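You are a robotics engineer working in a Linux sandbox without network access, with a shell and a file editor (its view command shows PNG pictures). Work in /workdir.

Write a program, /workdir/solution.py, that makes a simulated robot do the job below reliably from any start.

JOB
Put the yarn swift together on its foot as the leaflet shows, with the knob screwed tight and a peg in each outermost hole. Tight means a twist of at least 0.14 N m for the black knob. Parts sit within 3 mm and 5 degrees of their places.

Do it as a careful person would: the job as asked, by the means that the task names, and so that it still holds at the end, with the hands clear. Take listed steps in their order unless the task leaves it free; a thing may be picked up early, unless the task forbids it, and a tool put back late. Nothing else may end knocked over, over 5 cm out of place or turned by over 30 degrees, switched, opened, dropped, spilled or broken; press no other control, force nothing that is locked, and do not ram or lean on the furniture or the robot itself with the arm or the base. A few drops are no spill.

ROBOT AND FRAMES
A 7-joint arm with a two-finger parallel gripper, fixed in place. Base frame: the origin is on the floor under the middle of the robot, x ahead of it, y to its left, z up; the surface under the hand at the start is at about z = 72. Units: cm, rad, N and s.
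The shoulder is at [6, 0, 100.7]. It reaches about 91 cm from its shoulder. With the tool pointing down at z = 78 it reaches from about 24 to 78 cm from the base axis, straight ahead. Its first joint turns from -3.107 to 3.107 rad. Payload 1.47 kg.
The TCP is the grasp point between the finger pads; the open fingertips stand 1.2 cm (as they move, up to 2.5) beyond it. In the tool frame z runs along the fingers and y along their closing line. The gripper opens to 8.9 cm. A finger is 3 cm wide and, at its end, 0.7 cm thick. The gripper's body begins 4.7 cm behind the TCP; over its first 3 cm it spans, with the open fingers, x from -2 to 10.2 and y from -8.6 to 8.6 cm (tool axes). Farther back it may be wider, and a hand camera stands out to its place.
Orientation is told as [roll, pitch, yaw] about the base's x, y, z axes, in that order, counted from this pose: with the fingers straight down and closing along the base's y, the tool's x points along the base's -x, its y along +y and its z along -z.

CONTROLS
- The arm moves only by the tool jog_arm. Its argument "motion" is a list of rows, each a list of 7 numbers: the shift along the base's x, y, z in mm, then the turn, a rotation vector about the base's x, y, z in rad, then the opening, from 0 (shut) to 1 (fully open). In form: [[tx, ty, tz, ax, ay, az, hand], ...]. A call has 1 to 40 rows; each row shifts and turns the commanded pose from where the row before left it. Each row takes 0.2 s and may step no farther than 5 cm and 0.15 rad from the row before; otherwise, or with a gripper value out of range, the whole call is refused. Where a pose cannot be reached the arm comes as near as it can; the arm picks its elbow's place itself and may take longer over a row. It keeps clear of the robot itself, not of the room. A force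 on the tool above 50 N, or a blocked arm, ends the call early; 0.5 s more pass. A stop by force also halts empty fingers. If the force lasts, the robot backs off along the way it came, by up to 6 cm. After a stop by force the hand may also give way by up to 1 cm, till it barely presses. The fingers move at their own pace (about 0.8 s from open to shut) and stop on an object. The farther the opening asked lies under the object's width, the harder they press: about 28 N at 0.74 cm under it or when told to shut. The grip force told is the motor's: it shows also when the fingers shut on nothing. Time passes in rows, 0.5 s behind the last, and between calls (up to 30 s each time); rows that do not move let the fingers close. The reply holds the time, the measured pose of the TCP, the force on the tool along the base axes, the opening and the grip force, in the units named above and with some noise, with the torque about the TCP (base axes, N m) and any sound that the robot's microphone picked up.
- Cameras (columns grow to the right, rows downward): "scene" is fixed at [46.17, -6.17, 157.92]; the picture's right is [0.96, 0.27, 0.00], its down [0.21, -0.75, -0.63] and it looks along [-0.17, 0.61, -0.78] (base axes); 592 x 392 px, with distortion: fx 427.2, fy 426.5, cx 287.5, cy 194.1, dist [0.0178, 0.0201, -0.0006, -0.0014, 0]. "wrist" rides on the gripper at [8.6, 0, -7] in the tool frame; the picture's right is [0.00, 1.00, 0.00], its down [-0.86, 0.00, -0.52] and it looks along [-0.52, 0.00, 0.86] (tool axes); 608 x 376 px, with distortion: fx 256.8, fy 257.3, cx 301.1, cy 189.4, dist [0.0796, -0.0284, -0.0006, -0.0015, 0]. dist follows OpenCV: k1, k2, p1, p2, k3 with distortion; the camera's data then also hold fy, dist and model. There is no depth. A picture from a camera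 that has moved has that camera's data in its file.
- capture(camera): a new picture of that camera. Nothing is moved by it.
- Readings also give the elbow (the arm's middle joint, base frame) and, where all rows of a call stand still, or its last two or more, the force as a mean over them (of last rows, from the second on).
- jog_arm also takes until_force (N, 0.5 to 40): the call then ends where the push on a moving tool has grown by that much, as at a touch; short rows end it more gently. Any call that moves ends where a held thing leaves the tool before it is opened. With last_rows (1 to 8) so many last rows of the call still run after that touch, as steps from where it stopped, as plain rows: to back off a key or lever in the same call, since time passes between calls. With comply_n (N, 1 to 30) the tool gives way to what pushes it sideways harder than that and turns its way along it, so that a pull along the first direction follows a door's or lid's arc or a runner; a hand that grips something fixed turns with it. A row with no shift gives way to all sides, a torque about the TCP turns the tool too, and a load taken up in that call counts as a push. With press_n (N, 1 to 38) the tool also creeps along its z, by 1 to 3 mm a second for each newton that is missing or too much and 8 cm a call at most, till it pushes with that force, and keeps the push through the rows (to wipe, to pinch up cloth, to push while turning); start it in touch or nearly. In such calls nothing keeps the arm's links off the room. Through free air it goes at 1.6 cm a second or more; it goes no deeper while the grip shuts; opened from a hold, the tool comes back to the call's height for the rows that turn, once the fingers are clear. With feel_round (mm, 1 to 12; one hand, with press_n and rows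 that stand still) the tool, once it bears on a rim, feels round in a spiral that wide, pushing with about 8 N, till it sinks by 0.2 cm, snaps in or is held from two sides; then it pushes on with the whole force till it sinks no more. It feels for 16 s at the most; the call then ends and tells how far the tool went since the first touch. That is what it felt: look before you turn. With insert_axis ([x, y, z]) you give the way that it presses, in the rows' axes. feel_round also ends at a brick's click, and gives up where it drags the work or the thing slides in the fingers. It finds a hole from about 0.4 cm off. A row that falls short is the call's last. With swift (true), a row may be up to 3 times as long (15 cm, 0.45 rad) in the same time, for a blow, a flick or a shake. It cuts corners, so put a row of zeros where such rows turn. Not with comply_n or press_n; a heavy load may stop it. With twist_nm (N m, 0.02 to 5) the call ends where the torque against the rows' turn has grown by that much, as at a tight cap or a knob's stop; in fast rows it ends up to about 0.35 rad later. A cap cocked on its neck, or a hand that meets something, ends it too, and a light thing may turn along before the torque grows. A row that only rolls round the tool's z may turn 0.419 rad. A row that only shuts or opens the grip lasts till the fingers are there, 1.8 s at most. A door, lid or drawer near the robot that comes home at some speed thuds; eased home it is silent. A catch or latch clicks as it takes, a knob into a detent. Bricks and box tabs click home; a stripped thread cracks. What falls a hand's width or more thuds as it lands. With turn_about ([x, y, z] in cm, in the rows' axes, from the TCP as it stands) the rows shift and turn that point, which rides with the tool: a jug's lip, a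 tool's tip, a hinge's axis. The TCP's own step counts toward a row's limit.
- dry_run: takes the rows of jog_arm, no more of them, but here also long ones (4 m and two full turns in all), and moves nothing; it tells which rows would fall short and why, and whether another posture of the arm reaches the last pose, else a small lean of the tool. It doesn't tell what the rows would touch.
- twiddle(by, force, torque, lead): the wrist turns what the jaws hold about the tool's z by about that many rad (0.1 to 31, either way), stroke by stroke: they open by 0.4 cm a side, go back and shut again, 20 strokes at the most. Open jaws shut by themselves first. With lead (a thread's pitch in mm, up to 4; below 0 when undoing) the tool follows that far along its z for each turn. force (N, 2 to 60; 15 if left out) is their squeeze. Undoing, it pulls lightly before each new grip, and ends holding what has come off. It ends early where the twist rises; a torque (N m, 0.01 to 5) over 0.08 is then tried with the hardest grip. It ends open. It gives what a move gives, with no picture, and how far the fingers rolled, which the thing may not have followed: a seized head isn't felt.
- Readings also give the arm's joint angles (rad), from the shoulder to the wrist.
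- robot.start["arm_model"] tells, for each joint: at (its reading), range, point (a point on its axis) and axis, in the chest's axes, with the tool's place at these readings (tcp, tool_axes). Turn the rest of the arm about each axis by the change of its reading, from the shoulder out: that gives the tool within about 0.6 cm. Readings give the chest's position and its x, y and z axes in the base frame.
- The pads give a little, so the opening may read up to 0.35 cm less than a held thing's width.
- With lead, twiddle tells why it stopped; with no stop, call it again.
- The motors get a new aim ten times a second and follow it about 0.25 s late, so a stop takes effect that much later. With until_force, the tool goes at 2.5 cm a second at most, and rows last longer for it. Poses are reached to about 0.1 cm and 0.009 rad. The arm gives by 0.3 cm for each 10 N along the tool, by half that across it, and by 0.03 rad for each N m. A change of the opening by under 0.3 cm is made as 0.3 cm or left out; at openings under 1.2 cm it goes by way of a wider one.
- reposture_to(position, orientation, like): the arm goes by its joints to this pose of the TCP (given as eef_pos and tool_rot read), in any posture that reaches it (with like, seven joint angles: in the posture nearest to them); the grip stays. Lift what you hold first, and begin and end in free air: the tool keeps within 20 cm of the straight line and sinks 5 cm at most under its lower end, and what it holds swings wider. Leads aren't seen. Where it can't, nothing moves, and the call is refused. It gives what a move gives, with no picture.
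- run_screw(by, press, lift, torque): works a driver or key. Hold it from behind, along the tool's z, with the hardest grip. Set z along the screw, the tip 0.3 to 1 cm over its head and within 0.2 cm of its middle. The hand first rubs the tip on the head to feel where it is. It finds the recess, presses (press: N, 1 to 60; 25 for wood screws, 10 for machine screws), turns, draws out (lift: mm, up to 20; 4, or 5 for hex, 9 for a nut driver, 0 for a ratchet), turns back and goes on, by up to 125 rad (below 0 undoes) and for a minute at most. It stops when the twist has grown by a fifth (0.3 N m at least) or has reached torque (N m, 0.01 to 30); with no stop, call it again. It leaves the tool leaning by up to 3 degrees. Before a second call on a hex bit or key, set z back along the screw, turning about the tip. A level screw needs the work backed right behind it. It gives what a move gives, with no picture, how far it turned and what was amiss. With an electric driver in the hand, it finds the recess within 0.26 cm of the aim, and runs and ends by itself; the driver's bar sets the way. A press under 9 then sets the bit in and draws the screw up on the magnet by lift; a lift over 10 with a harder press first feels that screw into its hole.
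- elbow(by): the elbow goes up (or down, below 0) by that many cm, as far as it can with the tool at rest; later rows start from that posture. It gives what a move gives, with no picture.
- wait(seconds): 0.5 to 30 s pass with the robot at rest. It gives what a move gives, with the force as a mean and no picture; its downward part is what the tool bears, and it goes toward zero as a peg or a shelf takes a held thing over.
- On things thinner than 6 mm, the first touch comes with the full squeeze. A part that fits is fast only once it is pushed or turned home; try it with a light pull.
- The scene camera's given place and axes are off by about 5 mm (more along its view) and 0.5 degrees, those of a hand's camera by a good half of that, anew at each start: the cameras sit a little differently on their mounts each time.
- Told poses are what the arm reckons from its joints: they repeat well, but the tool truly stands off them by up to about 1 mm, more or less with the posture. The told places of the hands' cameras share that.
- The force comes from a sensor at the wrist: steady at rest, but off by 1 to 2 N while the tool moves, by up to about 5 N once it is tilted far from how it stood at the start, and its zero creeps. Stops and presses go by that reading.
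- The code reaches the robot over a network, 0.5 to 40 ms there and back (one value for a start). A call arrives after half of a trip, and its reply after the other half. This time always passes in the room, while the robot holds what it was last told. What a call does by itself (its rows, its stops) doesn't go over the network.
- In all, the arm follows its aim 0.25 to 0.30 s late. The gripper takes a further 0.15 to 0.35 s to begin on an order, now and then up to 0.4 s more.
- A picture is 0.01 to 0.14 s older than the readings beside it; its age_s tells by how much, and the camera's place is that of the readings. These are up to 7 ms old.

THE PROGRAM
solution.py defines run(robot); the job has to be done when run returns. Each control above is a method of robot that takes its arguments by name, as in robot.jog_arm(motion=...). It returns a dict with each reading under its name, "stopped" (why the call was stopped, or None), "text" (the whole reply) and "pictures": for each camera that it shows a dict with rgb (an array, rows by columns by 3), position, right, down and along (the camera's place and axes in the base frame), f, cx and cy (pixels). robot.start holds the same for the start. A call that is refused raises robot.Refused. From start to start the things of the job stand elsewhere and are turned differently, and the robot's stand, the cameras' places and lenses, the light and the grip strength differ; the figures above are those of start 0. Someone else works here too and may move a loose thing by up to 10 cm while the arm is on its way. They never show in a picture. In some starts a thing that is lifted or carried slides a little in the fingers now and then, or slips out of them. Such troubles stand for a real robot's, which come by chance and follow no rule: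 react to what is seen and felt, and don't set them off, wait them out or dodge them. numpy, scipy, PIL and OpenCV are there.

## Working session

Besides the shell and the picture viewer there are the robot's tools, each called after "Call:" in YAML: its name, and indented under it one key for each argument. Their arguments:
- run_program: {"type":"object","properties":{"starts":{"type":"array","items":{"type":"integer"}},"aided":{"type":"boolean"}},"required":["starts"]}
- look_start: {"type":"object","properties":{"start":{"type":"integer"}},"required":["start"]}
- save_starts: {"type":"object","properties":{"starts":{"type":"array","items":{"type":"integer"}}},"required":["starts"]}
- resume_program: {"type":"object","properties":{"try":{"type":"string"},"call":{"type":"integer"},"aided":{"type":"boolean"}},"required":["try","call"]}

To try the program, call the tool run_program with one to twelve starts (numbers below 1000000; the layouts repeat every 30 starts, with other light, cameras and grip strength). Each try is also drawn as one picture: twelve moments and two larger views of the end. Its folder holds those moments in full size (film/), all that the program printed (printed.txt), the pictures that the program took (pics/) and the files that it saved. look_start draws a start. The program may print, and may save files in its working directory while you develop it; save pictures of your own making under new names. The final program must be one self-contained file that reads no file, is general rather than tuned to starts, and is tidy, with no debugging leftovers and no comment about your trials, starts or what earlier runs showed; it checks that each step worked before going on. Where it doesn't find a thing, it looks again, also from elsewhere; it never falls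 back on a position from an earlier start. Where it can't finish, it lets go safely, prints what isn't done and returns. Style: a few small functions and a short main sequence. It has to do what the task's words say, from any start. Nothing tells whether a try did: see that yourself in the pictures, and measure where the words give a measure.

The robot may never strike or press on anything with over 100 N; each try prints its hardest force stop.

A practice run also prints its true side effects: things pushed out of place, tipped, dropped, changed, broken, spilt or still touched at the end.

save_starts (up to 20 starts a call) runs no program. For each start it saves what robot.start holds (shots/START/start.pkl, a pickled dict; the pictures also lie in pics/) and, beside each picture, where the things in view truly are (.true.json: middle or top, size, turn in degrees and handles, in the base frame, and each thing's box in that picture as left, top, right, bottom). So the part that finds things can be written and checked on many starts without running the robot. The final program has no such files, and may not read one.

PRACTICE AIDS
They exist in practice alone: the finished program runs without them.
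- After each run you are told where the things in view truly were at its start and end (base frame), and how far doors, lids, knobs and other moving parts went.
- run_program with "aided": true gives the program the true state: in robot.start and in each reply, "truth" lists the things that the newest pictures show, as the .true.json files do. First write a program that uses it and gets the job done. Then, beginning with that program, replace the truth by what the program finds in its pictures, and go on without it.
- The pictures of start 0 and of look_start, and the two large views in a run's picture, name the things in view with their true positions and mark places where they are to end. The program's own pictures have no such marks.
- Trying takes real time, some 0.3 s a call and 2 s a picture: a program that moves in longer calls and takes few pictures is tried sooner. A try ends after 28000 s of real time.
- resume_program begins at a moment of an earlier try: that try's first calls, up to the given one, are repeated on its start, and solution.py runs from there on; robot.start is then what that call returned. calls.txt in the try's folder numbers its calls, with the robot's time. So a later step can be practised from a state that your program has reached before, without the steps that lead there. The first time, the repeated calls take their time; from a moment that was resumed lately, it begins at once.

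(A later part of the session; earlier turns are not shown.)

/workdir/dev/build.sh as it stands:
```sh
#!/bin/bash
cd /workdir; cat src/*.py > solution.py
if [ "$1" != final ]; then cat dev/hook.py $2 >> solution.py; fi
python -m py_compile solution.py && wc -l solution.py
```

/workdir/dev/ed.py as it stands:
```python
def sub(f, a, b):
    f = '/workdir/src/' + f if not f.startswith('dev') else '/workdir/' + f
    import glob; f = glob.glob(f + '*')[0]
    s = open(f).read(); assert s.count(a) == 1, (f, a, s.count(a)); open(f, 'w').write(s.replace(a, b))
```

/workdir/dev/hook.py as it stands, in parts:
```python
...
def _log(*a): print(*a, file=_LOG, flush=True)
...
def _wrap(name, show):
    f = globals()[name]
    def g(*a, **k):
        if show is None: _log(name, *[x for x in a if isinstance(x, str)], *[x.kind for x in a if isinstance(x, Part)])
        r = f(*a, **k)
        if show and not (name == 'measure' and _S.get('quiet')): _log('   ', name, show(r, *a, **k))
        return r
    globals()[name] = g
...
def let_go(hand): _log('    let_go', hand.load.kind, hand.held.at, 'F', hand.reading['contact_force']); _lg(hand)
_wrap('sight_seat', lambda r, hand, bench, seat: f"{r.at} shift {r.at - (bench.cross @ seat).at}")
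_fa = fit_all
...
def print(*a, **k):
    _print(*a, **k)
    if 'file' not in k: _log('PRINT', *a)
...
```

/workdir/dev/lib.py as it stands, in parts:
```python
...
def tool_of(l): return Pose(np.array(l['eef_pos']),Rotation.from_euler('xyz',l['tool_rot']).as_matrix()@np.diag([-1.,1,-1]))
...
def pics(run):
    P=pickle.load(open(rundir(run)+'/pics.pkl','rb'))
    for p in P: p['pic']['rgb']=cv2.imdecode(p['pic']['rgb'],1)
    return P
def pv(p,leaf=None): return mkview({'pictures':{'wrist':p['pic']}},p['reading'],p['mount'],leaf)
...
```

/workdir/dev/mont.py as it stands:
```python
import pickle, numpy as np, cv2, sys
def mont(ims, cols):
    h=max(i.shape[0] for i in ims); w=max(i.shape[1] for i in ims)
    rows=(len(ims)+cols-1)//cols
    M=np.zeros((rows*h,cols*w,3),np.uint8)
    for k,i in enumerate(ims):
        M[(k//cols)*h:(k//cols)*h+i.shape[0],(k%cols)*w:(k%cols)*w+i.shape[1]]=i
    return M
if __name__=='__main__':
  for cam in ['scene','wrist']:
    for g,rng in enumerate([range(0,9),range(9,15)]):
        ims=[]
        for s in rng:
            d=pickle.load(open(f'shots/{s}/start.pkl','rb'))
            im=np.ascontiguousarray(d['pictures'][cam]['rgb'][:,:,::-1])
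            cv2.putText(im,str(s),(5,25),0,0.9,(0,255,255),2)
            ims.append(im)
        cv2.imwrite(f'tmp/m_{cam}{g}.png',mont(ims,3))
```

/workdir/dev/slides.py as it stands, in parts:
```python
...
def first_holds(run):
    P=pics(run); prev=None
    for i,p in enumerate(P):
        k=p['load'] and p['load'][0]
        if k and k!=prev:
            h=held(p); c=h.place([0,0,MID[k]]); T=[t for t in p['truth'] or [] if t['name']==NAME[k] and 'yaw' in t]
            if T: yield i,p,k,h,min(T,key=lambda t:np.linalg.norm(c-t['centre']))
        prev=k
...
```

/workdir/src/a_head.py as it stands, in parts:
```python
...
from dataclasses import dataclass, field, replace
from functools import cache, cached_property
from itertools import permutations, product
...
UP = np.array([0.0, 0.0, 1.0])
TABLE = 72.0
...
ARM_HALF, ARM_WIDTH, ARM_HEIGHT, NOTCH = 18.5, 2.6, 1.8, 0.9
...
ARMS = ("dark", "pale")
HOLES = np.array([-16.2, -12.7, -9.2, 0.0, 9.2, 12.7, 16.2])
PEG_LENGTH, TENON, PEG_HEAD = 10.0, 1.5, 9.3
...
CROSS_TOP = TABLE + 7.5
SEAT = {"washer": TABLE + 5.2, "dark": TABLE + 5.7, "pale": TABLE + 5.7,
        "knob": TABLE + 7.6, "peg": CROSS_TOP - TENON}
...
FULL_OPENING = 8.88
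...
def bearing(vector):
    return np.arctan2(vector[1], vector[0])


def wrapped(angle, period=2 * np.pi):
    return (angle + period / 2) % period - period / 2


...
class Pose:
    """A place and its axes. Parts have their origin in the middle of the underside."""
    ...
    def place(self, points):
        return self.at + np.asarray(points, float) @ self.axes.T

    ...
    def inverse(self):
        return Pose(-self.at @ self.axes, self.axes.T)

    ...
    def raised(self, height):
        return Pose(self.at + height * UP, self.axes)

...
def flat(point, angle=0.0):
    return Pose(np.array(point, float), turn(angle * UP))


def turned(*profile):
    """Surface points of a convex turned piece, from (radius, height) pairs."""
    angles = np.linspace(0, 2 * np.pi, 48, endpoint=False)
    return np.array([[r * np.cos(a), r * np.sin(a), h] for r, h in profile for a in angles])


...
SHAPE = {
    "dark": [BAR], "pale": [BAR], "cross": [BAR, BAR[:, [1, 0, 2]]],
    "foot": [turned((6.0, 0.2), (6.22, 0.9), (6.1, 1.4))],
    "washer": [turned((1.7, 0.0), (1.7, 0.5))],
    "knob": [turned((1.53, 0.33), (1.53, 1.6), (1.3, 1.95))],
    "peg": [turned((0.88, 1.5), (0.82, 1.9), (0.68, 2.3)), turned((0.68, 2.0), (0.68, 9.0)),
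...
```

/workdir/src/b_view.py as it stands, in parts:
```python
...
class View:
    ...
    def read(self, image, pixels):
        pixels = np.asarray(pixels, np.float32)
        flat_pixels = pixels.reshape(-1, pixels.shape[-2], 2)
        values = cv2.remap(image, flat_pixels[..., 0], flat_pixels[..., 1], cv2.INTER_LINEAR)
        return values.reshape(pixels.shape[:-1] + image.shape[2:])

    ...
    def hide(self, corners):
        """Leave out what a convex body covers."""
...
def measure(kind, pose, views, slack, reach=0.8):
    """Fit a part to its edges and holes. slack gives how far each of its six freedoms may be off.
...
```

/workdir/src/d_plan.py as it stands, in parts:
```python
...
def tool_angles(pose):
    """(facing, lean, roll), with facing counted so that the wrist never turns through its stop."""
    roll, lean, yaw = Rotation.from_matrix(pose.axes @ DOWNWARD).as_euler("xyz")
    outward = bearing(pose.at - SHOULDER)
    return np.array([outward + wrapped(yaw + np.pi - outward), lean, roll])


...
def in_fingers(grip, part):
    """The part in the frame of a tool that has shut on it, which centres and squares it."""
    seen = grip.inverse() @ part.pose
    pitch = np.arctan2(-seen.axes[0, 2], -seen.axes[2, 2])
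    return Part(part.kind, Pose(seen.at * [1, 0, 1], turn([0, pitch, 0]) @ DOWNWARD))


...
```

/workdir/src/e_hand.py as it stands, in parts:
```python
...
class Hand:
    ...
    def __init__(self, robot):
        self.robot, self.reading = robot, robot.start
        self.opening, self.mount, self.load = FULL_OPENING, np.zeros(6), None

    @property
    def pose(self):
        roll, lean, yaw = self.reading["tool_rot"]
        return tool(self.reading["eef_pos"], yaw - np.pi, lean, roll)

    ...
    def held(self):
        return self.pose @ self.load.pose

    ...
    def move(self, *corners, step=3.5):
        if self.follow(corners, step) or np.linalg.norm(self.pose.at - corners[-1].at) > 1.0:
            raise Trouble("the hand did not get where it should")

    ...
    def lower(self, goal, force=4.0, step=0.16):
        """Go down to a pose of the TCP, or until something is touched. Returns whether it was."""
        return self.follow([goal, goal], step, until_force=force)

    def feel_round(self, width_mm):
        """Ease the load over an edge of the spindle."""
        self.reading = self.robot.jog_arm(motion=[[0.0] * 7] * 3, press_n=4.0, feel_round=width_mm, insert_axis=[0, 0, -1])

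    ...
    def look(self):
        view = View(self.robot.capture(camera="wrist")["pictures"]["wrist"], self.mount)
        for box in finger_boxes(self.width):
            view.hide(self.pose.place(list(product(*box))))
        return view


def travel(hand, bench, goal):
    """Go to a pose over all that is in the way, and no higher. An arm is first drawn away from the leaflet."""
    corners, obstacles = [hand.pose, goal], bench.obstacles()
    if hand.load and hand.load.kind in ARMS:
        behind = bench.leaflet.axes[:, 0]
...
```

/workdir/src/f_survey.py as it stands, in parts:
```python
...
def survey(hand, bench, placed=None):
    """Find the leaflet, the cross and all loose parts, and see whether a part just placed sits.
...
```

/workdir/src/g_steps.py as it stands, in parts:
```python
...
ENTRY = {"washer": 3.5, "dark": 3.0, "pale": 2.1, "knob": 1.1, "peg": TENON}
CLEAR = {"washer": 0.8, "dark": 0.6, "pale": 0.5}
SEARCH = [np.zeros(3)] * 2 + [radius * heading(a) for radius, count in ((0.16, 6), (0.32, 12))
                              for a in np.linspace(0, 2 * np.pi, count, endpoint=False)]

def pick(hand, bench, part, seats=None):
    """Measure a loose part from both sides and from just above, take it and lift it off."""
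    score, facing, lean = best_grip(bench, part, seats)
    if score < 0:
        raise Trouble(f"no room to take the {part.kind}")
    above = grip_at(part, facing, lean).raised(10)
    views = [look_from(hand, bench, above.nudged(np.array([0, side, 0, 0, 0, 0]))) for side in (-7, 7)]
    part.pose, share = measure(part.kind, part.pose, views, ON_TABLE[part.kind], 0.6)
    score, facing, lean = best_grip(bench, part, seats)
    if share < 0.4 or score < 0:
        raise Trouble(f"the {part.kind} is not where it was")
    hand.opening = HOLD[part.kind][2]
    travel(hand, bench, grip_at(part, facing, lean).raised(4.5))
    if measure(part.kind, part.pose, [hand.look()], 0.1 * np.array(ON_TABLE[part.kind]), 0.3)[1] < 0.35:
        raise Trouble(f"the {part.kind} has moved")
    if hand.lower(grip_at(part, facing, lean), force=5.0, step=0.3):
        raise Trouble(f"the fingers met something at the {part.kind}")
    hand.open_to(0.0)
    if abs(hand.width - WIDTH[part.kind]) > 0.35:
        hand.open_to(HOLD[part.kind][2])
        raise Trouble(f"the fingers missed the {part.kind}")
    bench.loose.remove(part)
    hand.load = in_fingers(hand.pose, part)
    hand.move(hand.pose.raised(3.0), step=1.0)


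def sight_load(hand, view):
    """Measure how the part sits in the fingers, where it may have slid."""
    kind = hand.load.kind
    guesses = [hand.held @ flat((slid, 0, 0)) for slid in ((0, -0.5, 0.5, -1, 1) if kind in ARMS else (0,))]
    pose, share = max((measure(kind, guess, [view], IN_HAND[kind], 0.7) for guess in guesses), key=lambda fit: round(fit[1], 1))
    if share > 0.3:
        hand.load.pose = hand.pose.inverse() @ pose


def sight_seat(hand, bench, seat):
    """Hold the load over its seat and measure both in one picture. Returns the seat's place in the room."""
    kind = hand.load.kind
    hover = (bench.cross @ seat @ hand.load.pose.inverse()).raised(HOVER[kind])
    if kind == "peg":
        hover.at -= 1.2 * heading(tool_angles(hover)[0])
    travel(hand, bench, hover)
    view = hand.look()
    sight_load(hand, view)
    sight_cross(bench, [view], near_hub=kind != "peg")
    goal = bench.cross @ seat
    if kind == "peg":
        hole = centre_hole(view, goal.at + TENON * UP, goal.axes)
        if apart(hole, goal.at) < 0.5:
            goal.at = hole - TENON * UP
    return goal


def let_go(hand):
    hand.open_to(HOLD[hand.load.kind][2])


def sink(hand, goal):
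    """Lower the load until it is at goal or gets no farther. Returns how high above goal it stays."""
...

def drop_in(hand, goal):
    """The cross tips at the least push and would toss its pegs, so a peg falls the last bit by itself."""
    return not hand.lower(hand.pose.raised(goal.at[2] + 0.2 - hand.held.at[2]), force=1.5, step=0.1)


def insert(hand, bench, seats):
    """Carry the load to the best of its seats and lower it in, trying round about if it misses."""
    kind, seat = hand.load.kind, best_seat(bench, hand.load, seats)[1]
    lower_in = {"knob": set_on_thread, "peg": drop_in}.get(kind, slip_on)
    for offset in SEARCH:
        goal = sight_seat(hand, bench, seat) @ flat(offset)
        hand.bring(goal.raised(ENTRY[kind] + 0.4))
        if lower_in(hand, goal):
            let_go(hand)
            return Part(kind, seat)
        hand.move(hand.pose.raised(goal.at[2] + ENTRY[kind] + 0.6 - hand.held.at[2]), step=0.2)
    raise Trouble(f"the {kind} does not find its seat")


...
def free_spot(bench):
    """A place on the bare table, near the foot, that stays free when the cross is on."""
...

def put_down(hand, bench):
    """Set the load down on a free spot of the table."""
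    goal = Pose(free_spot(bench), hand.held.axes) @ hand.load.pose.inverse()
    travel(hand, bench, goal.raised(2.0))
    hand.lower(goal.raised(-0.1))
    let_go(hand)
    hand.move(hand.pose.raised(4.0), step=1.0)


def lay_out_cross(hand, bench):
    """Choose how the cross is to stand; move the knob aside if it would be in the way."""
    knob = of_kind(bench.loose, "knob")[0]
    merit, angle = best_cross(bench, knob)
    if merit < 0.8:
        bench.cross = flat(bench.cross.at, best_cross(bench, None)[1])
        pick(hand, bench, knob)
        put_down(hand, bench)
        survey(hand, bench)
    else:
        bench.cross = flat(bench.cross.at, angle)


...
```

```bash
cd /workdir && cat dev/slides.py; python dev/slides.py 025 | grep -i peg | head -70; python - <<'E'
import sys; sys.path.insert(0,'dev')
from lib import *
P=pics('runs/031_start0')
ims=[]
for i in (21,22,23,36,37,38):
    p=P[i]; im=p['pic']['rgb'][::-1,::-1,::-1]
    h,w=im.shape[:2]
    ims.append(cv2.resize(np.ascontiguousarray(im[60:260,w//2-55:w//2+65]),None,fx=3,fy=3,interpolation=cv2.INTER_CUBIC))
cv2.imwrite('tmp/a.png',np.vstack([np.hstack(ims[:3]),np.hstack(ims[3:])]))
E
```

```text
from lib import *
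NAME = {'washer': 'brass washer', 'knob': 'black knob', 'dark': 'dark swift arm', 'pale': 'pale swift arm', 'peg': 'swift peg'}
MID = {'washer': .25, 'knob': 1.0, 'dark': .9, 'pale': .9, 'peg': 5.0}
def first_holds(run):
    P=pics(run); prev=None
    for i,p in enumerate(P):
        k=p['load'] and p['load'][0]
        if k and k!=prev:
            h=held(p); c=h.place([0,0,MID[k]]); T=[t for t in p['truth'] or [] if t['name']==NAME[k] and 'yaw' in t]
            if T: yield i,p,k,h,min(T,key=lambda t:np.linalg.norm(c-t['centre']))
        prev=k
if __name__=='__main__':
  for run in sorted(glob.glob(f'runs/{sys.argv[1]}_*')):
    out=[]
    for i,p,k,h,t in first_holds(run):
        d=(t['centre']-h.place([0,0,MID[k]]))@tool_of(p['reading']).axes
        if np.linalg.norm(d)>0.2 or t['tilt']>1: out.append(f"{i}:{k} {d} t{t['tilt']}")
    print(run[5:],*out)
025_start2 19:dark [ 0.05 -0.01  0.31] t1 59:peg [ 0.1   0.25 -0.05] t3
025_start7 28:pale [-0.09 -0.07  0.08] t2 42:peg [-0.15 -0.24 -0.04] t1
```

View /workdir/tmp/a.png

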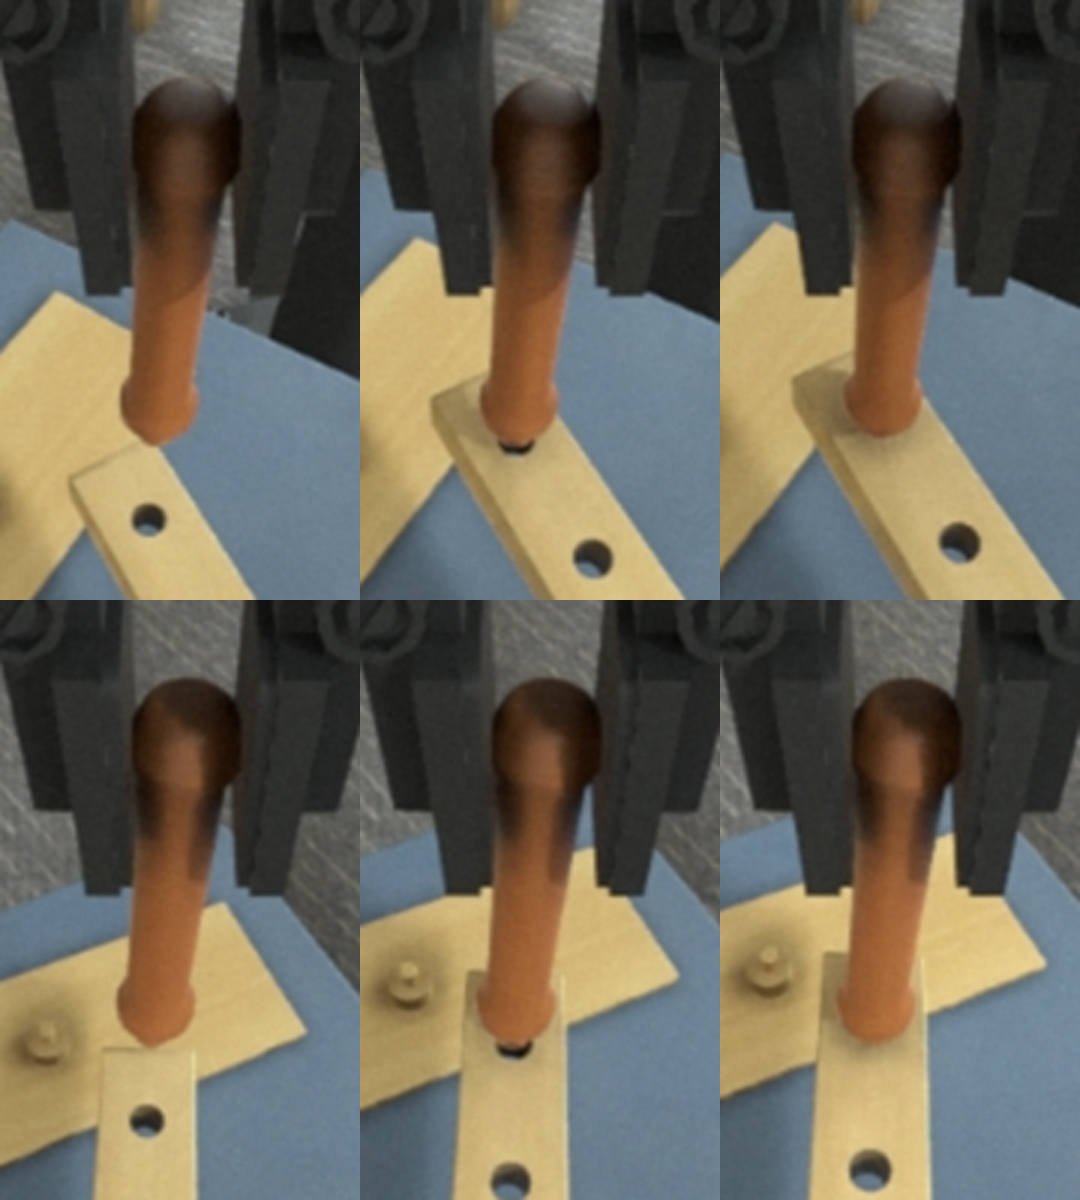

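```bash
cd /workdir && python dev/slides.py 025; cat > tmp/t.py <<'E'
import sys; sys.path.insert(0,'dev')
from lib import *
from slides import first_holds
import lib
for run in sorted(glob.glob('runs/025_*'))+['runs/024_start9']:
    for i,p,k,h,t in first_holds(run):
        if k!='peg': continue
        T=tool_of(p['reading']); d=(t['centre']-h.place([0,0,5]))@T.axes
        v=pv(p); out=[]
        for shape in (0,1):
            S0=list(SHAPE['peg'])
            if shape: SHAPE['peg']=S0+[turned((0.33,0),(0.43,0.15),(0.43,1.5))]
            for sl in ([.3,.3,.2,.05,.05,0],[.3,.3,.02,.05,.05,0]):
                q,s=measure('peg',h,[v],sl,0.7); out.append(f"{(q.at-h.at)@T.axes} {np.degrees(q.tilt):.1f} {s:.2f}")
            SHAPE['peg']=S0
        print(run[9:],i,f"lean{tool_angles(T)[1]:.1f}",d,t['tilt'],'|',' | '.join(out[2:]), '|| old', out[0])
E
python tmp/t.py
```

```text
025_start0 26:pale [-0.15 -0.06  0.16] t3
025_start1 33:pale [-0.17  0.01  0.32] t2
025_start10 32:pale [-0.   -0.06  0.35] t4
025_start11 19:dark [ 0.08 -0.06  0.49] t2
025_start12 26:pale [-0.77 -0.1  -0.19] t2
025_start2 19:dark [ 0.05 -0.01  0.31] t1 59:peg [ 0.1   0.25 -0.05] t3
025_start3
025_start4
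025_start5
025_start6
025_start7 28:pale [-0.09 -0.07  0.08] t2 42:peg [-0.15 -0.24 -0.04] t1
025_start8
start0 40 lean0.1 [ 0.04 -0.03 -0.01] 0 | [ 0.02 -0.1   0.05] 0.8 0.99 | [ 0.04 -0.1   0.01] 1.0 1.00 || old [ 0.07 -0.1   0.07] 0.5 0.99
start0 47 lean0.0 [-0.05  0.05  0.03] 1 | [-0.01  0.11 -0.02] 1.5 0.85 | [-0.02  0.11 -0.  ] 1.5 0.85 || old [ 0.06  0.11 -0.  ] 1.7 0.82
start0 54 lean-0.0 [ 0.05 -0.    0.03] 1 | [0.02 0.07 0.05] 1.8 0.96 | [0.05 0.07 0.  ] 2.0 0.97 || old [0.04 0.07 0.04] 1.8 0.96
start0 61 lean0.1 [-0.04  0.09 -0.03] 1 | [-0.05  0.05  0.01] 0.6 0.95 | [-0.04  0.05 -0.  ] 0.6 0.93 || old [-0.03  0.04  0.01] 0.4 0.95
start1 47 lean0.6 [-0.04  0.11  0.03] 1 | [0.05 0.14 0.04] 1.1 0.90 | [0.06 0.14 0.04] 1.1 0.90 || old [0.05 0.14 0.04] 1.1 0.90
start1 54 lean-0.0 [0.05 0.05 0.05] 1 | [-0.04  0.07  0.01] 1.1 0.88 | [-0.04  0.07 -0.  ] 0.6 0.87 || old [ 0.03  0.07 -0.02] 0.7 0.86
start12 43 lean0.3 [ 0.02 -0.01  0.03] 0 | [0.04 0.02 0.02] 0.6 0.97 | [0.04 0.02 0.01] 0.6 0.97 || old [0.04 0.02 0.02] 0.6 0.97
start12 50 lean-0.0 [ 0.03 -0.03 -0.04] 0 | [-0.02 -0.09 -0.  ] 0.8 0.91 | [-0.02 -0.09  0.  ] 0.8 0.91 || old [ 0.01 -0.09  0.01] 0.6 0.88
start2 45 lean0.2 [-0.01  0.06  0.02] 0 | [0.01 0.03 0.03] 0.4 0.96 | [0.02 0.03 0.  ] 0.3 0.98 || old [0.02 0.03 0.03] 0.5 0.95
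start2 52 lean-0.0 [0.02 0.11 0.01] 1 | [-0.01  0.06  0.02] 0.9 0.94 | [-0.01  0.06  0.  ] 1.0 0.94 || old [0.01 0.06 0.01] 0.9 0.90
start2 59 lean0.3 [ 0.1   0.25 -0.05] 3 | [ 0.02  0.47 -0.05] 2.2 0.94 | [-0.02  0.48 -0.01] 2.3 0.86 || old [ 0.02  0.47 -0.04] 2.2 0.94
start2 67 lean0.3 [-0.02  0.01  0.01] 1 | [-0.05 -0.05 -0.  ] 1.9 0.94 | [-0.04 -0.05 -0.01] 2.0 0.94 || old [-0.05 -0.05 -0.  ] 1.9 0.94
start3 46 lean0.0 [-0.05 -0.02 -0.03] 0 | [-0.05  0.01  0.01] 0.3 0.93 | [-0.05  0.01  0.  ] 0.3 0.92 || old [0.02 0.01 0.03] 0.4 0.90
start3 53 lean0.0 [-0.02 -0.05 -0.03] 0 | [-0.07 -0.07 -0.  ] 0.5 0.94 | [-0.07 -0.07  0.  ] 0.5 0.94 || old [ 0.03 -0.07  0.01] 1.2 0.92
start3 60 lean0.1 [-0.03 -0.01 -0.03] 1 | [-0.03 -0.02 -0.02] 0.6 0.90 | [-0.04 -0.02 -0.  ] 0.5 0.90 || old [ 0.01 -0.01 -0.  ] 0.3 0.89
start3 67 lean0.3 [0.02 0.08 0.05] 1 | [-0.03  0.11  0.01] 0.8 0.76 | [-0.02  0.1  -0.01] 0.8 0.76 || old [-0.03  0.11  0.01] 0.8 0.76
start4 40 lean0.1 [0.1  0.03 0.02] 0 | [ 0.03 -0.09  0.04] 0.6 0.99 | [ 0.05 -0.09  0.01] 0.5 0.99 || old [ 0.1  -0.08  0.05] 0.9 0.97
start4 47 lean-0.0 [0.03 0.09 0.03] 1 | [-0.03 -0.03  0.01] 0.2 0.83 | [-0.02 -0.04  0.  ] 0.2 0.83 || old [-0.01 -0.03  0.01] 0.1 0.79
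start4 54 lean-0.0 [ 0.14  0.04 -0.08] 0 | [-0.1  -0.02 -0.02] 0.6 0.91 | [-0.11 -0.02  0.  ] 0.5 0.91 || old [-0.01 -0.01 -0.01] 0.4 0.90
start4 61 lean0.2 [0.08 0.14 0.03] 1 | [-0.05  0.07 -0.01] 1.4 0.86 | [-0.05  0.07 -0.01] 1.4 0.86 || old [-0.04  0.07 -0.01] 1.3 0.85
start5 40 lean0.4 [-0.02 -0.08  0.01] 0 | [ 0.03 -0.    0.01] 1.0 0.89 | [ 0.03 -0.    0.01] 1.0 0.89 || old [ 0.03 -0.    0.01] 1.0 0.89
start5 47 lean-0.0 [-0.18 -0.02 -0.05] 0 | [-0.06  0.01  0.02] 1.4 0.89 | [-0.05  0.01  0.  ] 1.5 0.89 || old [-0.04  0.01  0.02] 1.3 0.86
start5 54 lean0.4 [-0.12  0.05  0.  ] 1 | [-0.02  0.1   0.  ] 0.5 0.93 | [-0.02  0.1  -0.01] 0.5 0.93 || old [-0.02  0.1   0.  ] 0.5 0.93
start5 61 lean0.4 [-0.12 -0.06 -0.06] 0 | [-0.06 -0.07 -0.02] 0.8 0.97 | [-0.06 -0.07 -0.03] 0.9 0.97 || old [-0.06 -0.07 -0.02] 0.8 0.97
start6 51 lean0.2 [0.04 0.03 0.03] 0 | [-0.05  0.09 -0.01] 1.1 0.80 | [-0.05  0.09 -0.01] 1.1 0.80 || old [-0.05  0.09 -0.01] 1.1 0.81
start6 58 lean0.0 [-0.01  0.01  0.02] 0 | [-0.11 -0.05 -0.01] 0.7 0.90 | [-0.12 -0.05 -0.  ] 0.6 0.90 || old [-0.04 -0.04 -0.  ] 0.2 0.89
start6 65 lean-0.0 [0.05 0.04 0.02] 1 | [ 0.08 -0.03  0.03] 0.3 0.95 | [ 0.09 -0.03  0.  ] 0.4 0.95 || old [ 0.12 -0.02  0.04] 0.2 0.92
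start7 42 lean0.0 [-0.15 -0.24 -0.04] 1 | [-0.11 -0.1  -0.1 ] 2.4 0.77 | [-0.15 -0.1  -0.  ] 2.9 0.79 || old [ 0.01 -0.08 -0.1 ] 2.8 0.80
start7 49 lean-0.0 [-0.02 -0.02  0.01] 1 | [-0.09 -0.07 -0.  ] 1.3 0.93 | [-0.09 -0.07  0.  ] 1.3 0.93 || old [-0.02 -0.07 -0.  ] 1.3 0.92
start7 56 lean-0.0 [-0.1  -0.11 -0.02] 0 | [-0.06  0.08  0.01] 0.2 0.95 | [-0.05  0.08 -0.  ] 0.1 0.95 || old [0.01 0.09 0.03] 0.5 0.90
start7 63 lean-0.0 [-0.12 -0.09  0.03] 1 | [-0.04  0.01  0.03] 0.4 0.86 | [-0.03  0.01  0.  ] 0.4 0.87 || old [-0.01  0.01  0.03] 0.5 0.80
start8 40 lean0.1 [ 0.06 -0.07 -0.04] 0 | [-0.   -0.06  0.03] 0.6 0.98 | [ 0.01 -0.06  0.  ] 0.6 0.97 || old [ 0.04 -0.05  0.04] 0.7 0.97
start8 47 lean0.0 [0.02 0.   0.  ] 0 | [-0.07 -0.02  0.03] 0.3 0.85 | [-0.05 -0.02  0.  ] 0.2 0.88 || old [-0.04 -0.03  0.02] 0.4 0.81
start9 42 lean0.1 [-0.04 -0.08  0.04] 1 | [ 0.01 -0.12  0.01] 0.5 0.95 | [ 0.02 -0.12  0.  ] 0.5 0.95 || old [ 0.04 -0.12  0.03] 0.4 0.95
start9 49 lean0.0 [-0.06  0.04  0.04] 0 | [-0.01  0.01  0.  ] 0.4 0.95 | [-0.01  0.01  0.  ] 0.4 0.98 || old [0.08 0.02 0.01] 0.8 0.95
start9 56 lean0.0 [ 0.02 -0.04 -0.04] 1 | [-0.04 -0.09  0.  ] 1.0 0.97 | [-0.04 -0.09  0.  ] 1.0 0.98 || old [ 0.01 -0.09  0.01] 0.8 0.94
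start9 63 lean0.0 [ 0.06  0.02 -0.02] 0 | [-0.07 -0.03  0.  ] 0.9 0.90 | [-0.07 -0.03 -0.  ] 0.9 0.90 || old [ 0.01 -0.03  0.03] 0.6 0.92
```

```bash
cd /workdir
cat dev/ed.py; cat > tmp/t.py <<'E'
import sys; sys.path.insert(0,'dev')
from lib import *
from slides import first_holds
D=[]
for run in sorted(glob.glob('runs/025_*'))+['runs/024_start9']:
    for i,p,k,h,t in first_holds(run):
        if k=='peg' and tool_angles(tool_of(p['reading']))[1]<0.15: D.append((pv(p),h,tool_of(p['reading'])))
S0=list(SHAPE['peg'])
for prof in (None,((0.33,0),(0.43,0.15),(0.43,1.5)),((0.28,0),(0.43,0.2),(0.43,1.5)),((0.25,0),(0.43,0.25),(0.43,1.5)),((0.2,0),(0.43,0.3),(0.43,1.5))):
    SHAPE['peg']=S0+([turned(*prof)] if prof else [])
    R=[]
    for v,h,T in D:
        q,s=measure('peg',h,[v],[.3,.3,.2,.05,.05,0],0.7); R.append([*(q.at-h.at)@T.axes,s])
    R=np.array(R); print(prof,np.round(np.median(R,0),3),np.round(R.std(0),3))
E
python tmp/t.py
```

```text
def sub(f, a, b):
    f = '/workdir/src/' + f if not f.startswith('dev') else '/workdir/' + f
    import glob; f = glob.glob(f + '*')[0]
    s = open(f).read(); assert s.count(a) == 1, (f, a, s.count(a)); open(f, 'w').write(s.replace(a, b))
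None [ 0.01 -0.03  0.01  0.9 ] [0.04 0.06 0.03 0.06]
((0.33, 0), (0.43, 0.15), (0.43, 1.5)) [-0.04 -0.03  0.01  0.93] [0.04 0.06 0.03 0.05]
((0.28, 0), (0.43, 0.2), (0.43, 1.5)) [-0.03 -0.03  0.01  0.93] [0.04 0.06 0.03 0.05]
((0.25, 0), (0.43, 0.25), (0.43, 1.5)) [-0.01 -0.02  0.02  0.92] [0.04 0.06 0.03 0.04]
((0.2, 0), (0.43, 0.3), (0.43, 1.5)) [-0.   -0.02  0.02  0.92] [0.04 0.06 0.03 0.05]
```

```bash
cd /workdir/dev && python - <<'E'
from ed import sub
sub('e_', '''        self.opening, self.mount, self.load = FULL_OPENING, np.zeros(6), None
''', '''        self.opening, self.mount = FULL_OPENING, np.zeros(6)
        self.load = self.as_gripped = self.taken_from = None
''')
sub('e_', '''            view.hide(self.pose.place(list(product(*box))))
        return view
''', '''            view.hide(self.pose.place(list(product(*box))))
        return view

    def look_past_peg(self):
        view = self.look()
        view.hide(self.held.place(list(product((-1.0, 1.0), (-1.0, 1.0), (0.0, PEG_LENGTH)))))
        return view
''')
sub('g_', '''    hand.load = in_fingers(hand.pose, part)
    hand.move''', '''    hand.load = in_fingers(hand.pose, part)
    hand.as_gripped, hand.taken_from = hand.load.pose, hand.held
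    hand.move''')
sub('g_', '''    guesses = [hand.held @ flat((slid, 0, 0)) for slid in ((0, -0.5, 0.5, -1, 1) if kind in ARMS else (0,))]
''', '''    slides = (0, -0.5, 0.5, -1, 1) if kind in ARMS else (0,)
    guesses = [hand.pose @ hand.as_gripped @ flat((slid, 0, 0)) for slid in slides] + [hand.held]
''')
s=open('/workdir/src/g_steps.py').read()
a=s.index('def drop_in'); b=s.index('def insert')
s=s[:a]+'''def drop_in(hand, goal):
    """Lower a peg in stages, watching the arm under it. It gives way to the least push, and its swing tosses pegs out."""
    end = np.array([HOLES[-1], 0, ARM_HEIGHT])
    arm = Pose(goal.at + TENON * UP - goal.axes @ end, goal.axes)
    arm = measure("pale", arm, [hand.look_past_peg()], [0.1, 0.1, 0, 0, 0.02, 0.02], 0.4)[0]
    for depth in PEG_STAGES:
        hand.lower(hand.pose.raised(CROSS_TOP - depth - hand.held.at[2]), force=2.5, step=0.08)
        tipped = measure("pale", arm, [hand.look_past_peg()], [0, 0, 0, 0, 0.03, 0.02], 0.4)[0]
        sag = (arm.place(end) - tipped.place(end))[2]
        if sag > 0.18:
            hand.move(hand.pose.raised(sag), step=0.05)
            return depth > PEG_STAGES[0]
    return True


'''+s[b:]
s=s.replace('''CLEAR = {"washer": 0.8, "dark": 0.6, "pale": 0.5}
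''','''CLEAR = {"washer": 0.8, "dark": 0.6, "pale": 0.5}
PEG_STAGES = (0.5, 0.9, 1.3)
''')
s=s.replace('''            goal.at = hole - TENON * UP
    return goal
''','''            goal.at = hole - TENON * UP
    return goal
''')
a=s.index('def put_down'); b=s.index('def lay_out_cross')
s=s[:a]+'''def put_down(hand, bench, spot):
    """Set the load down at a pose and draw the hand back."""
    travel(hand, bench, (spot @ hand.load.pose.inverse()).raised(3.0))
    if sink(hand, spot) > 0.8:
        hand.feel_round(3.0)
    let_go(hand)
    hand.move(hand.pose.raised(4.0), step=1.0)


'''+s[b:]
s=s.replace('''        put_down(hand, bench)
        survey(hand, bench)''','''        put_down(hand, bench, Pose(free_spot(bench), hand.held.axes))
        survey(hand, bench)''')
s=s.replace('''                put_down(hand, bench)
''','''                put_down(hand, bench, hand.taken_from)
''')
# the arm under a peg is given by the hub, not by the seat's spin
s=s.replace('''def drop_in(hand, goal):''','''def drop_in(hand, goal, hub):''').replace('''    arm = Pose(goal.at + TENON * UP - goal.axes @ end, goal.axes)
    arm = measure("pale", arm, [hand''','''    arm = measure("pale", flat(hub, bearing(goal.at - hub)), [hand''')
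s=s.replace('''    lower_in = {"knob": set_on_thread, "peg": drop_in}.get(kind, slip_on)
''','''    lower_in = {"knob": set_on_thread, "peg": partial(drop_in, hub=bench.foot.at + (SEAT["dark"] - TABLE) * UP)}.get(kind, slip_on)
''')
open('/workdir/src/g_steps.py','w').write(s)
sub('a_','from functools import cache, cached_property','from functools import cache, cached_property, partial')
sub('dev/hook.py', "_wrap('sight_seat',", """_di = drop_in
def drop_in(hand, goal, hub):
    look = hand.look_past_peg
    def spy():
        v = look(); T = [t for t in _S['truth'] if 'yaw' in t]
        _log('      peg at', hand.held.at - goal.at, 'face', round(np.degrees(wrapped(tool_angles(hand.pose)[0] - bearing(goal.at - hub)))), 'arms', [t['foot_top_z'] for t in T if 'arm' in t['name']], 'pegs', [(t['centre'][2], t['tilt']) for t in T if t['name'] == 'swift peg' and t['centre'][2] != 77.5]); return v
    hand.look_past_peg = spy; r = _di(hand, goal, hub); del hand.look_past_peg; _log('    drop_in', r); return r
_wrap('sight_seat',""")
E
cd ..; dev/build.sh dev; cat dev/l.sh
```

```text
1231 solution.py
#!/bin/bash
# dev/l.sh RUN FROM-PATTERN [lines]
sed -n "/$2/,\$p" /workdir/runs/$1/log.txt | grep -v 'measure foot\|find_cross' | sed 's/stopped in row [0-9]*: //; s/  */ /g; s/jog_arm //' | cut -c1-${W:-170} | head -${3:-60}
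```

Call:
run_program:
  starts: [0,1,2,3,6,8,10,11,12,13]
  aided: true

```text
start 0: the program ran to its end; ended at 642 s after 244 calls; force stops 0; side effects: none; picture: runs/033_start0/film.png
truly, at the start (base frame, cm): brass washer middle [39.5, 27.6, 73.4], turned -49.0 degrees; dark swift arm middle [20.6, 54.2, 72.9], turned -18.0 degrees; pale swift arm middle [19.4, 80.5, 72.9], turned -40.0 degrees; swift peg middle [53.5, 37.2, 77.5], turned -49.0 degrees; swift peg middle [51.0, 40.1, 77.5], turned -49.0 degrees; swift peg middle [50.6, 34.7, 77.5], turned -49.0 degrees; swift peg middle [48.1, 37.6, 77.5], turned -49.0 degrees; black knob middle [24.1, 33.7, 73.0], turned 82.0 degrees; peg board middle [42.9, 30.5, 73.0], turned -49.0 degrees
truly, at the end (base frame, cm): dark swift arm middle [30.7, 47.8, 78.6], turned 15.0 degrees; pale swift arm middle [30.7, 47.8, 78.6], turned -75.0 degrees; swift peg middle [15.1, 43.6, 83.0], turned 47.0 degrees; swift peg middle [46.4, 51.9, 83.0], turned -34.0 degrees; swift peg middle [26.5, 63.5, 83.0], turned -64.0 degrees; swift peg middle [34.9, 32.1, 83.0], turned -44.0 degrees; black knob middle [30.8, 47.7, 80.6], turned 57.0 degrees; peg board middle [42.9, 30.5, 73.0], turned -49.0 degrees; leaflet middle [53.8, 63.0, 85.3], turned -43.0 degrees; light switch rocker middle [67.6, 64.7, 119.3], turned to 7.0 degrees (shut -7.0, open 7.0)
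truly, parts that move: light switch rocker turns from -7 (shut) to 7 (open) degrees: 7 at the start, 7 to 7 on the way, 7 at the end
done

start 1: the program ran to its end; ended at 746 s after 286 calls; force stops 0; side effects: none; picture: runs/033_start1/film.png
truly, at the start (base frame, cm): brass washer middle [50.3, 30.5, 73.4], turned -45.0 degrees; dark swift arm middle [28.9, 68.6, 72.9], turned -46.0 degrees; pale swift arm middle [27.6, 78.0, 72.9], turned -47.0 degrees; swift peg middle [63.6, 41.1, 77.5], turned -45.0 degrees; swift peg middle [60.9, 43.8, 77.5], turned -45.0 degrees; swift peg middle [60.9, 38.4, 77.5], turned -45.0 degrees; swift peg middle [58.2, 41.1, 77.5], turned -45.0 degrees; black knob middle [45.2, 42.7, 73.0], turned 135.0 degrees
truly, at the end (base frame, cm): dark swift arm middle [41.4, 51.2, 78.6], turned 16.0 degrees; pale swift arm middle [41.3, 51.2, 78.6], turned -75.0 degrees; swift peg middle [57.0, 55.4, 83.0], turned -39.0 degrees; swift peg middle [25.7, 47.0, 83.0], turned 50.0 degrees; swift peg middle [45.7, 35.7, 83.0], turned -39.0 degrees; swift peg middle [37.0, 66.9, 83.0], turned 2.0 degrees; black knob middle [41.4, 51.3, 80.6], turned 91.0 degrees; peg board middle [53.4, 33.6, 73.0], turned -45.0 degrees; leaflet middle [64.4, 67.2, 85.3], turned -45.0 degrees; light switch rocker middle [78.2, 68.3, 119.3], turned to 7.0 degrees (shut -7.0, open 7.0)
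truly, parts that move: light switch rocker turns from -7 (shut) to 7 (open) degrees: 7 at the start, 7 to 7 on the way, 7 at the end
a part slipped out of the fingers; looking again
done

start 2: the program ran to its end; ended at 638 s after 231 calls; force stops 0; side effects: none; picture: runs/033_start2/film.png
truly, at the start (base frame, cm): brass washer middle [48.3, 31.1, 73.4], turned -51.0 degrees; dark swift arm middle [22.7, 63.1, 72.9], turned -48.0 degrees; pale swift arm middle [19.6, 71.3, 72.9], turned -47.0 degrees; swift peg middle [62.5, 40.3, 77.5], turned -51.0 degrees; swift peg middle [60.1, 43.2, 77.5], turned -51.0 degrees; swift peg middle [59.6, 37.9, 77.5], turned -51.0 degrees; swift peg middle [57.2, 40.8, 77.5], turned -51.0 degrees; black knob middle [38.1, 60.8, 73.0], turned 179.0 degrees
truly, at the end (base frame, cm): dark swift arm middle [37.9, 47.7, 78.6], turned -73.0 degrees; pale swift arm middle [37.9, 47.7, 78.6], turned 17.0 degrees; swift peg middle [24.0, 53.5, 72.9], turned -151.0 degrees; swift peg middle [60.1, 43.2, 77.5], turned -51.0 degrees; swift peg middle [5.2, 59.3, 72.9], turned 99.0 degrees; swift peg middle [32.3, 32.3, 72.9], turned -120.0 degrees; black knob middle [37.8, 47.7, 80.6], turned 176.0 degrees; peg board middle [51.7, 33.9, 73.0], turned -51.0 degrees; leaflet middle [60.0, 63.3, 85.3], turned -42.0 degrees; light switch rocker middle [74.6, 64.7, 119.3], turned to 7.0 degrees (shut -7.0, open 7.0)
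truly, parts that move: light switch rocker turns from -7 (shut) to 7 (open) degrees: 7 at the start, 7 to 7 on the way, 7 at the end
Not done: not found: peg

start 3: the program ran to its end; ended at 686 s after 261 calls; force stops 0; side effects: none; picture: runs/033_start3/film.png
truly, at the start (base frame, cm): brass washer middle [56.1, 21.0, 73.4], turned -35.0 degrees; dark swift arm middle [41.2, 59.3, 72.9], turned -46.0 degrees; pale swift arm middle [30.3, 60.2, 72.9], turned -45.0 degrees; swift peg middle [67.5, 33.6, 77.5], turned -35.0 degrees; swift peg middle [64.4, 35.9, 77.5], turned -35.0 degrees; swift peg middle [65.3, 30.6, 77.5], turned -35.0 degrees; swift peg middle [62.2, 32.8, 77.5], turned -35.0 degrees; black knob middle [33.6, 36.2, 73.0], turned -106.0 degrees
truly, at the end (base frame, cm): dark swift arm middle [48.5, 37.1, 78.6], turned -60.0 degrees; pale swift arm middle [48.5, 37.1, 78.6], turned 31.0 degrees; swift peg middle [62.5, 45.3, 83.0], turned -24.0 degrees; swift peg middle [34.5, 29.0, 83.0], turned 38.0 degrees; swift peg middle [57.0, 23.3, 83.0], turned -57.0 degrees; swift peg middle [40.0, 50.9, 83.0], turned 16.0 degrees; black knob middle [48.4, 37.1, 80.6], turned -164.0 degrees; peg board middle [58.7, 24.7, 73.0], turned -35.0 degrees; leaflet middle [72.1, 52.7, 85.3], turned -45.0 degrees
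done

start 6: the program ran to its end; ended at 664 s after 256 calls; force stops 0; side effects: none; picture: runs/033_start6/film.png
truly, at the start (base frame, cm): brass washer middle [47.7, 22.3, 73.4], turned -36.0 degrees; dark swift arm middle [25.3, 56.4, 72.9], turned -45.0 degrees; pale swift arm middle [23.8, 64.3, 72.9], turned -42.0 degrees; swift peg middle [59.2, 34.9, 77.5], turned -36.0 degrees; swift peg middle [56.1, 37.1, 77.5], turned -36.0 degrees; swift peg middle [56.9, 31.8, 77.5], turned -36.0 degrees; swift peg middle [53.9, 34.0, 77.5], turned -36.0 degrees; black knob middle [39.5, 31.2, 73.0], turned -159.0 degrees; peg board middle [50.3, 26.0, 73.0], turned -36.0 degrees; leaflet middle [60.3, 56.5, 85.3], turned -42.0 degrees
truly, at the end (base frame, cm): dark swift arm middle [37.8, 40.6, 78.6], turned 45.0 degrees; pale swift arm middle [37.8, 40.7, 78.6], turned -45.0 degrees; swift peg middle [26.4, 52.2, 83.0], turned 49.0 degrees; swift peg middle [49.3, 29.1, 83.0], turned -43.0 degrees; swift peg middle [49.3, 52.1, 83.0], turned -80.0 degrees; swift peg middle [26.4, 29.2, 83.0], turned -22.0 degrees; black knob middle [37.8, 40.7, 80.6], turned 179.0 degrees; peg board middle [50.3, 26.0, 73.0], turned -36.0 degrees; leaflet middle [60.3, 56.5, 85.3], turned -42.0 degrees
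done

start 8: the program ran to its end; ended at 648 s after 248 calls; force stops 0; side effects: none; picture: runs/033_start8/film.png
truly, at the start (base frame, cm): brass washer middle [50.9, 26.5, 73.4], turned -47.0 degrees; dark swift arm middle [32.3, 43.2, 72.9], turned -156.0 degrees; pale swift arm middle [22.2, 63.7, 72.9], turned -44.0 degrees; swift peg middle [64.5, 36.7, 77.5], turned -47.0 degrees; swift peg middle [61.9, 39.5, 77.5], turned -47.0 degrees; swift peg middle [61.7, 34.1, 77.5], turned -47.0 degrees; swift peg middle [59.1, 36.9, 77.5], turned -47.0 degrees; black knob middle [46.3, 18.4, 73.4], turned -5.0 degrees
truly, at the end (base frame, cm): dark swift arm middle [41.4, 44.2, 78.6], turned 22.0 degrees; pale swift arm middle [41.4, 44.2, 78.6], turned -68.0 degrees; swift peg middle [26.5, 38.1, 83.0], turned 46.0 degrees; swift peg middle [56.4, 50.4, 83.0], turned -44.0 degrees; swift peg middle [47.5, 29.3, 83.0], turned -45.0 degrees; swift peg middle [35.2, 59.2, 83.0], turned 16.0 degrees; black knob middle [41.4, 44.2, 80.6], turned 8.0 degrees; peg board middle [54.2, 29.6, 73.0], turned -47.0 degrees; leaflet middle [62.4, 59.7, 85.3], turned -48.0 degrees
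done

start 10: the program ran to its end; ended at 697 s after 265 calls; force stops 0; side effects: none; picture: runs/033_start10/film.png
truly, at the start (base frame, cm): brass washer middle [58.9, 16.4, 73.4], turned -42.0 degrees; dark swift arm middle [36.4, 55.1, 72.9], turned -43.0 degrees; pale swift arm middle [29.4, 60.1, 72.9], turned -53.0 degrees; swift peg middle [71.6, 27.6, 77.5], turned -42.0 degrees; swift peg middle [68.8, 30.2, 77.5], turned -42.0 degrees; swift peg middle [69.1, 24.8, 77.5], turned -42.0 degrees; swift peg middle [66.3, 27.4, 77.5], turned -42.0 degrees; black knob middle [54.9, 44.6, 73.0], turned 6.0 degrees; peg board middle [61.9, 19.8, 73.0], turned -42.0 degrees; leaflet middle [70.9, 53.4, 85.3], turned -47.0 degrees
truly, at the end (base frame, cm): dark swift arm middle [48.4, 37.1, 78.6], turned 23.0 degrees; pale swift arm middle [48.4, 37.1, 78.6], turned -69.0 degrees; swift peg middle [33.3, 31.2, 83.0], turned 48.0 degrees; swift peg middle [68.8, 30.2, 77.5], turned -42.0 degrees; swift peg middle [68.0, 35.0, 72.9], turned -39.0 degrees; swift peg middle [41.4, 50.8, 83.6], turned 14.0 degrees; black knob middle [48.4, 37.1, 80.6], turned 91.0 degrees; peg board middle [61.9, 19.8, 73.0], turned -42.0 degrees; leaflet middle [70.9, 53.4, 85.3], turned -47.0 degrees
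Not done: not found: peg

start 11: the program ran to its end; ended at 691 s after 248 calls; force stops 0; side effects: none; picture: runs/033_start11/film.png
truly, at the start (base frame, cm): brass washer middle [39.2, 28.6, 73.4], turned -46.0 degrees; dark swift arm middle [21.6, 65.2, 72.9], turned -46.0 degrees; pale swift arm middle [18.8, 71.3, 72.9], turned -47.0 degrees; swift peg middle [52.8, 38.9, 77.5], turned -46.0 degrees; swift peg middle [50.1, 41.6, 77.5], turned -46.0 degrees; swift peg middle [50.0, 36.3, 77.5], turned -46.0 degrees; swift peg middle [47.4, 39.0, 77.5], turned -46.0 degrees; black knob middle [27.8, 58.4, 73.0], turned -156.0 degrees
truly, at the end (base frame, cm): dark swift arm middle [34.3, 44.2, 78.6], turned 45.0 degrees; pale swift arm middle [34.3, 44.3, 78.6], turned -45.0 degrees; swift peg middle [45.8, 55.7, 83.0], turned 87.0 degrees; swift peg middle [22.8, 32.9, 83.0], turned -20.0 degrees; swift peg middle [50.0, 36.3, 77.5], turned -46.0 degrees; swift peg middle [47.4, 39.0, 77.5], turned -46.0 degrees; black knob middle [34.3, 44.2, 80.6], turned -147.0 degrees; peg board middle [42.5, 31.7, 73.0], turned -46.0 degrees; leaflet middle [57.1, 59.2, 85.3], turned -45.0 degrees; light switch rocker middle [71.1, 61.2, 119.3], turned to 7.0 degrees (shut -7.0, open 7.0)
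truly, parts that move: light switch rocker turns from -7 (shut) to 7 (open) degrees: 7 at the start, 7 to 7 on the way, 7 at the end
a part slipped out of the fingers; looking again
Not done: not found: peg

start 12: the program ran to its end; ended at 683 s after 257 calls; force stops 0; side effects: none; picture: runs/033_start12/film.png
truly, at the start (base frame, cm): brass washer middle [44.4, 31.4, 73.4], turned -56.0 degrees; dark swift arm middle [27.9, 68.3, 72.9], turned -46.0 degrees; pale swift arm middle [29.6, 80.0, 72.9], turned 130.0 degrees; swift peg middle [59.5, 39.2, 77.5], turned -56.0 degrees; swift peg middle [57.4, 42.3, 77.5], turned -56.0 degrees; swift peg middle [56.4, 37.1, 77.5], turned -56.0 degrees; swift peg middle [54.2, 40.2, 77.5], turned -56.0 degrees; black knob middle [49.0, 34.4, 73.4], turned 39.0 degrees
truly, at the end (base frame, cm): dark swift arm middle [37.8, 47.7, 78.6], turned 8.0 degrees; pale swift arm middle [37.8, 47.7, 78.6], turned 98.0 degrees; swift peg middle [35.7, 63.8, 83.0], turned -108.0 degrees; swift peg middle [40.0, 31.7, 83.0], turned -50.0 degrees; swift peg middle [53.9, 49.9, 83.0], turned -50.0 degrees; swift peg middle [21.8, 45.5, 83.0], turned -99.0 degrees; black knob middle [37.8, 47.7, 80.6], turned 66.0 degrees; peg board middle [48.1, 33.9, 73.0], turned -56.0 degrees; leaflet middle [59.5, 60.6, 85.3], turned -46.0 degrees; light switch rocker middle [74.6, 64.7, 119.3], turned to 7.0 degrees (shut -7.0, open 7.0)
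truly, parts that move: light switch rocker turns from -7 (shut) to 7 (open) degrees: 7 at the start, 7 to 7 on the way, 7 at the end
the pale is not where it was; looking again
done

start 13: the program ran to its end; ended at 701 s after 266 calls; force stops 0; side effects: none; picture: runs/033_start13/film.png
truly, at the start (base frame, cm): brass washer middle [42.1, 16.8, 73.4], turned -39.0 degrees; dark swift arm middle [24.7, 46.8, 72.9], turned -46.0 degrees; pale swift arm middle [23.4, 57.6, 72.9], turned 148.0 degrees; swift peg middle [54.3, 28.7, 77.5], turned -39.0 degrees; swift peg middle [51.3, 31.1, 77.5], turned -39.0 degrees; swift peg middle [51.9, 25.7, 77.5], turned -39.0 degrees; swift peg middle [48.9, 28.1, 77.5], turned -39.0 degrees; black knob middle [37.3, 45.7, 73.0], turned -128.0 degrees
truly, at the end (base frame, cm): dark swift arm middle [37.8, 33.6, 78.6], turned 30.0 degrees; pale swift arm middle [37.9, 33.6, 78.6], turned 120.0 degrees; swift peg middle [29.7, 47.6, 83.0], turned 31.0 degrees; swift peg middle [45.9, 19.6, 83.0], turned -38.0 degrees; swift peg middle [51.9, 41.7, 83.0], turned -98.0 degrees; swift peg middle [23.8, 25.4, 83.0], turned -17.0 degrees; black knob middle [37.8, 33.6, 80.6], turned -118.0 degrees; peg board middle [45.0, 20.3, 73.0], turned -39.0 degrees; leaflet middle [61.0, 47.7, 85.3], turned -46.0 degrees
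a part slipped out of the fingers; looking again
done
```

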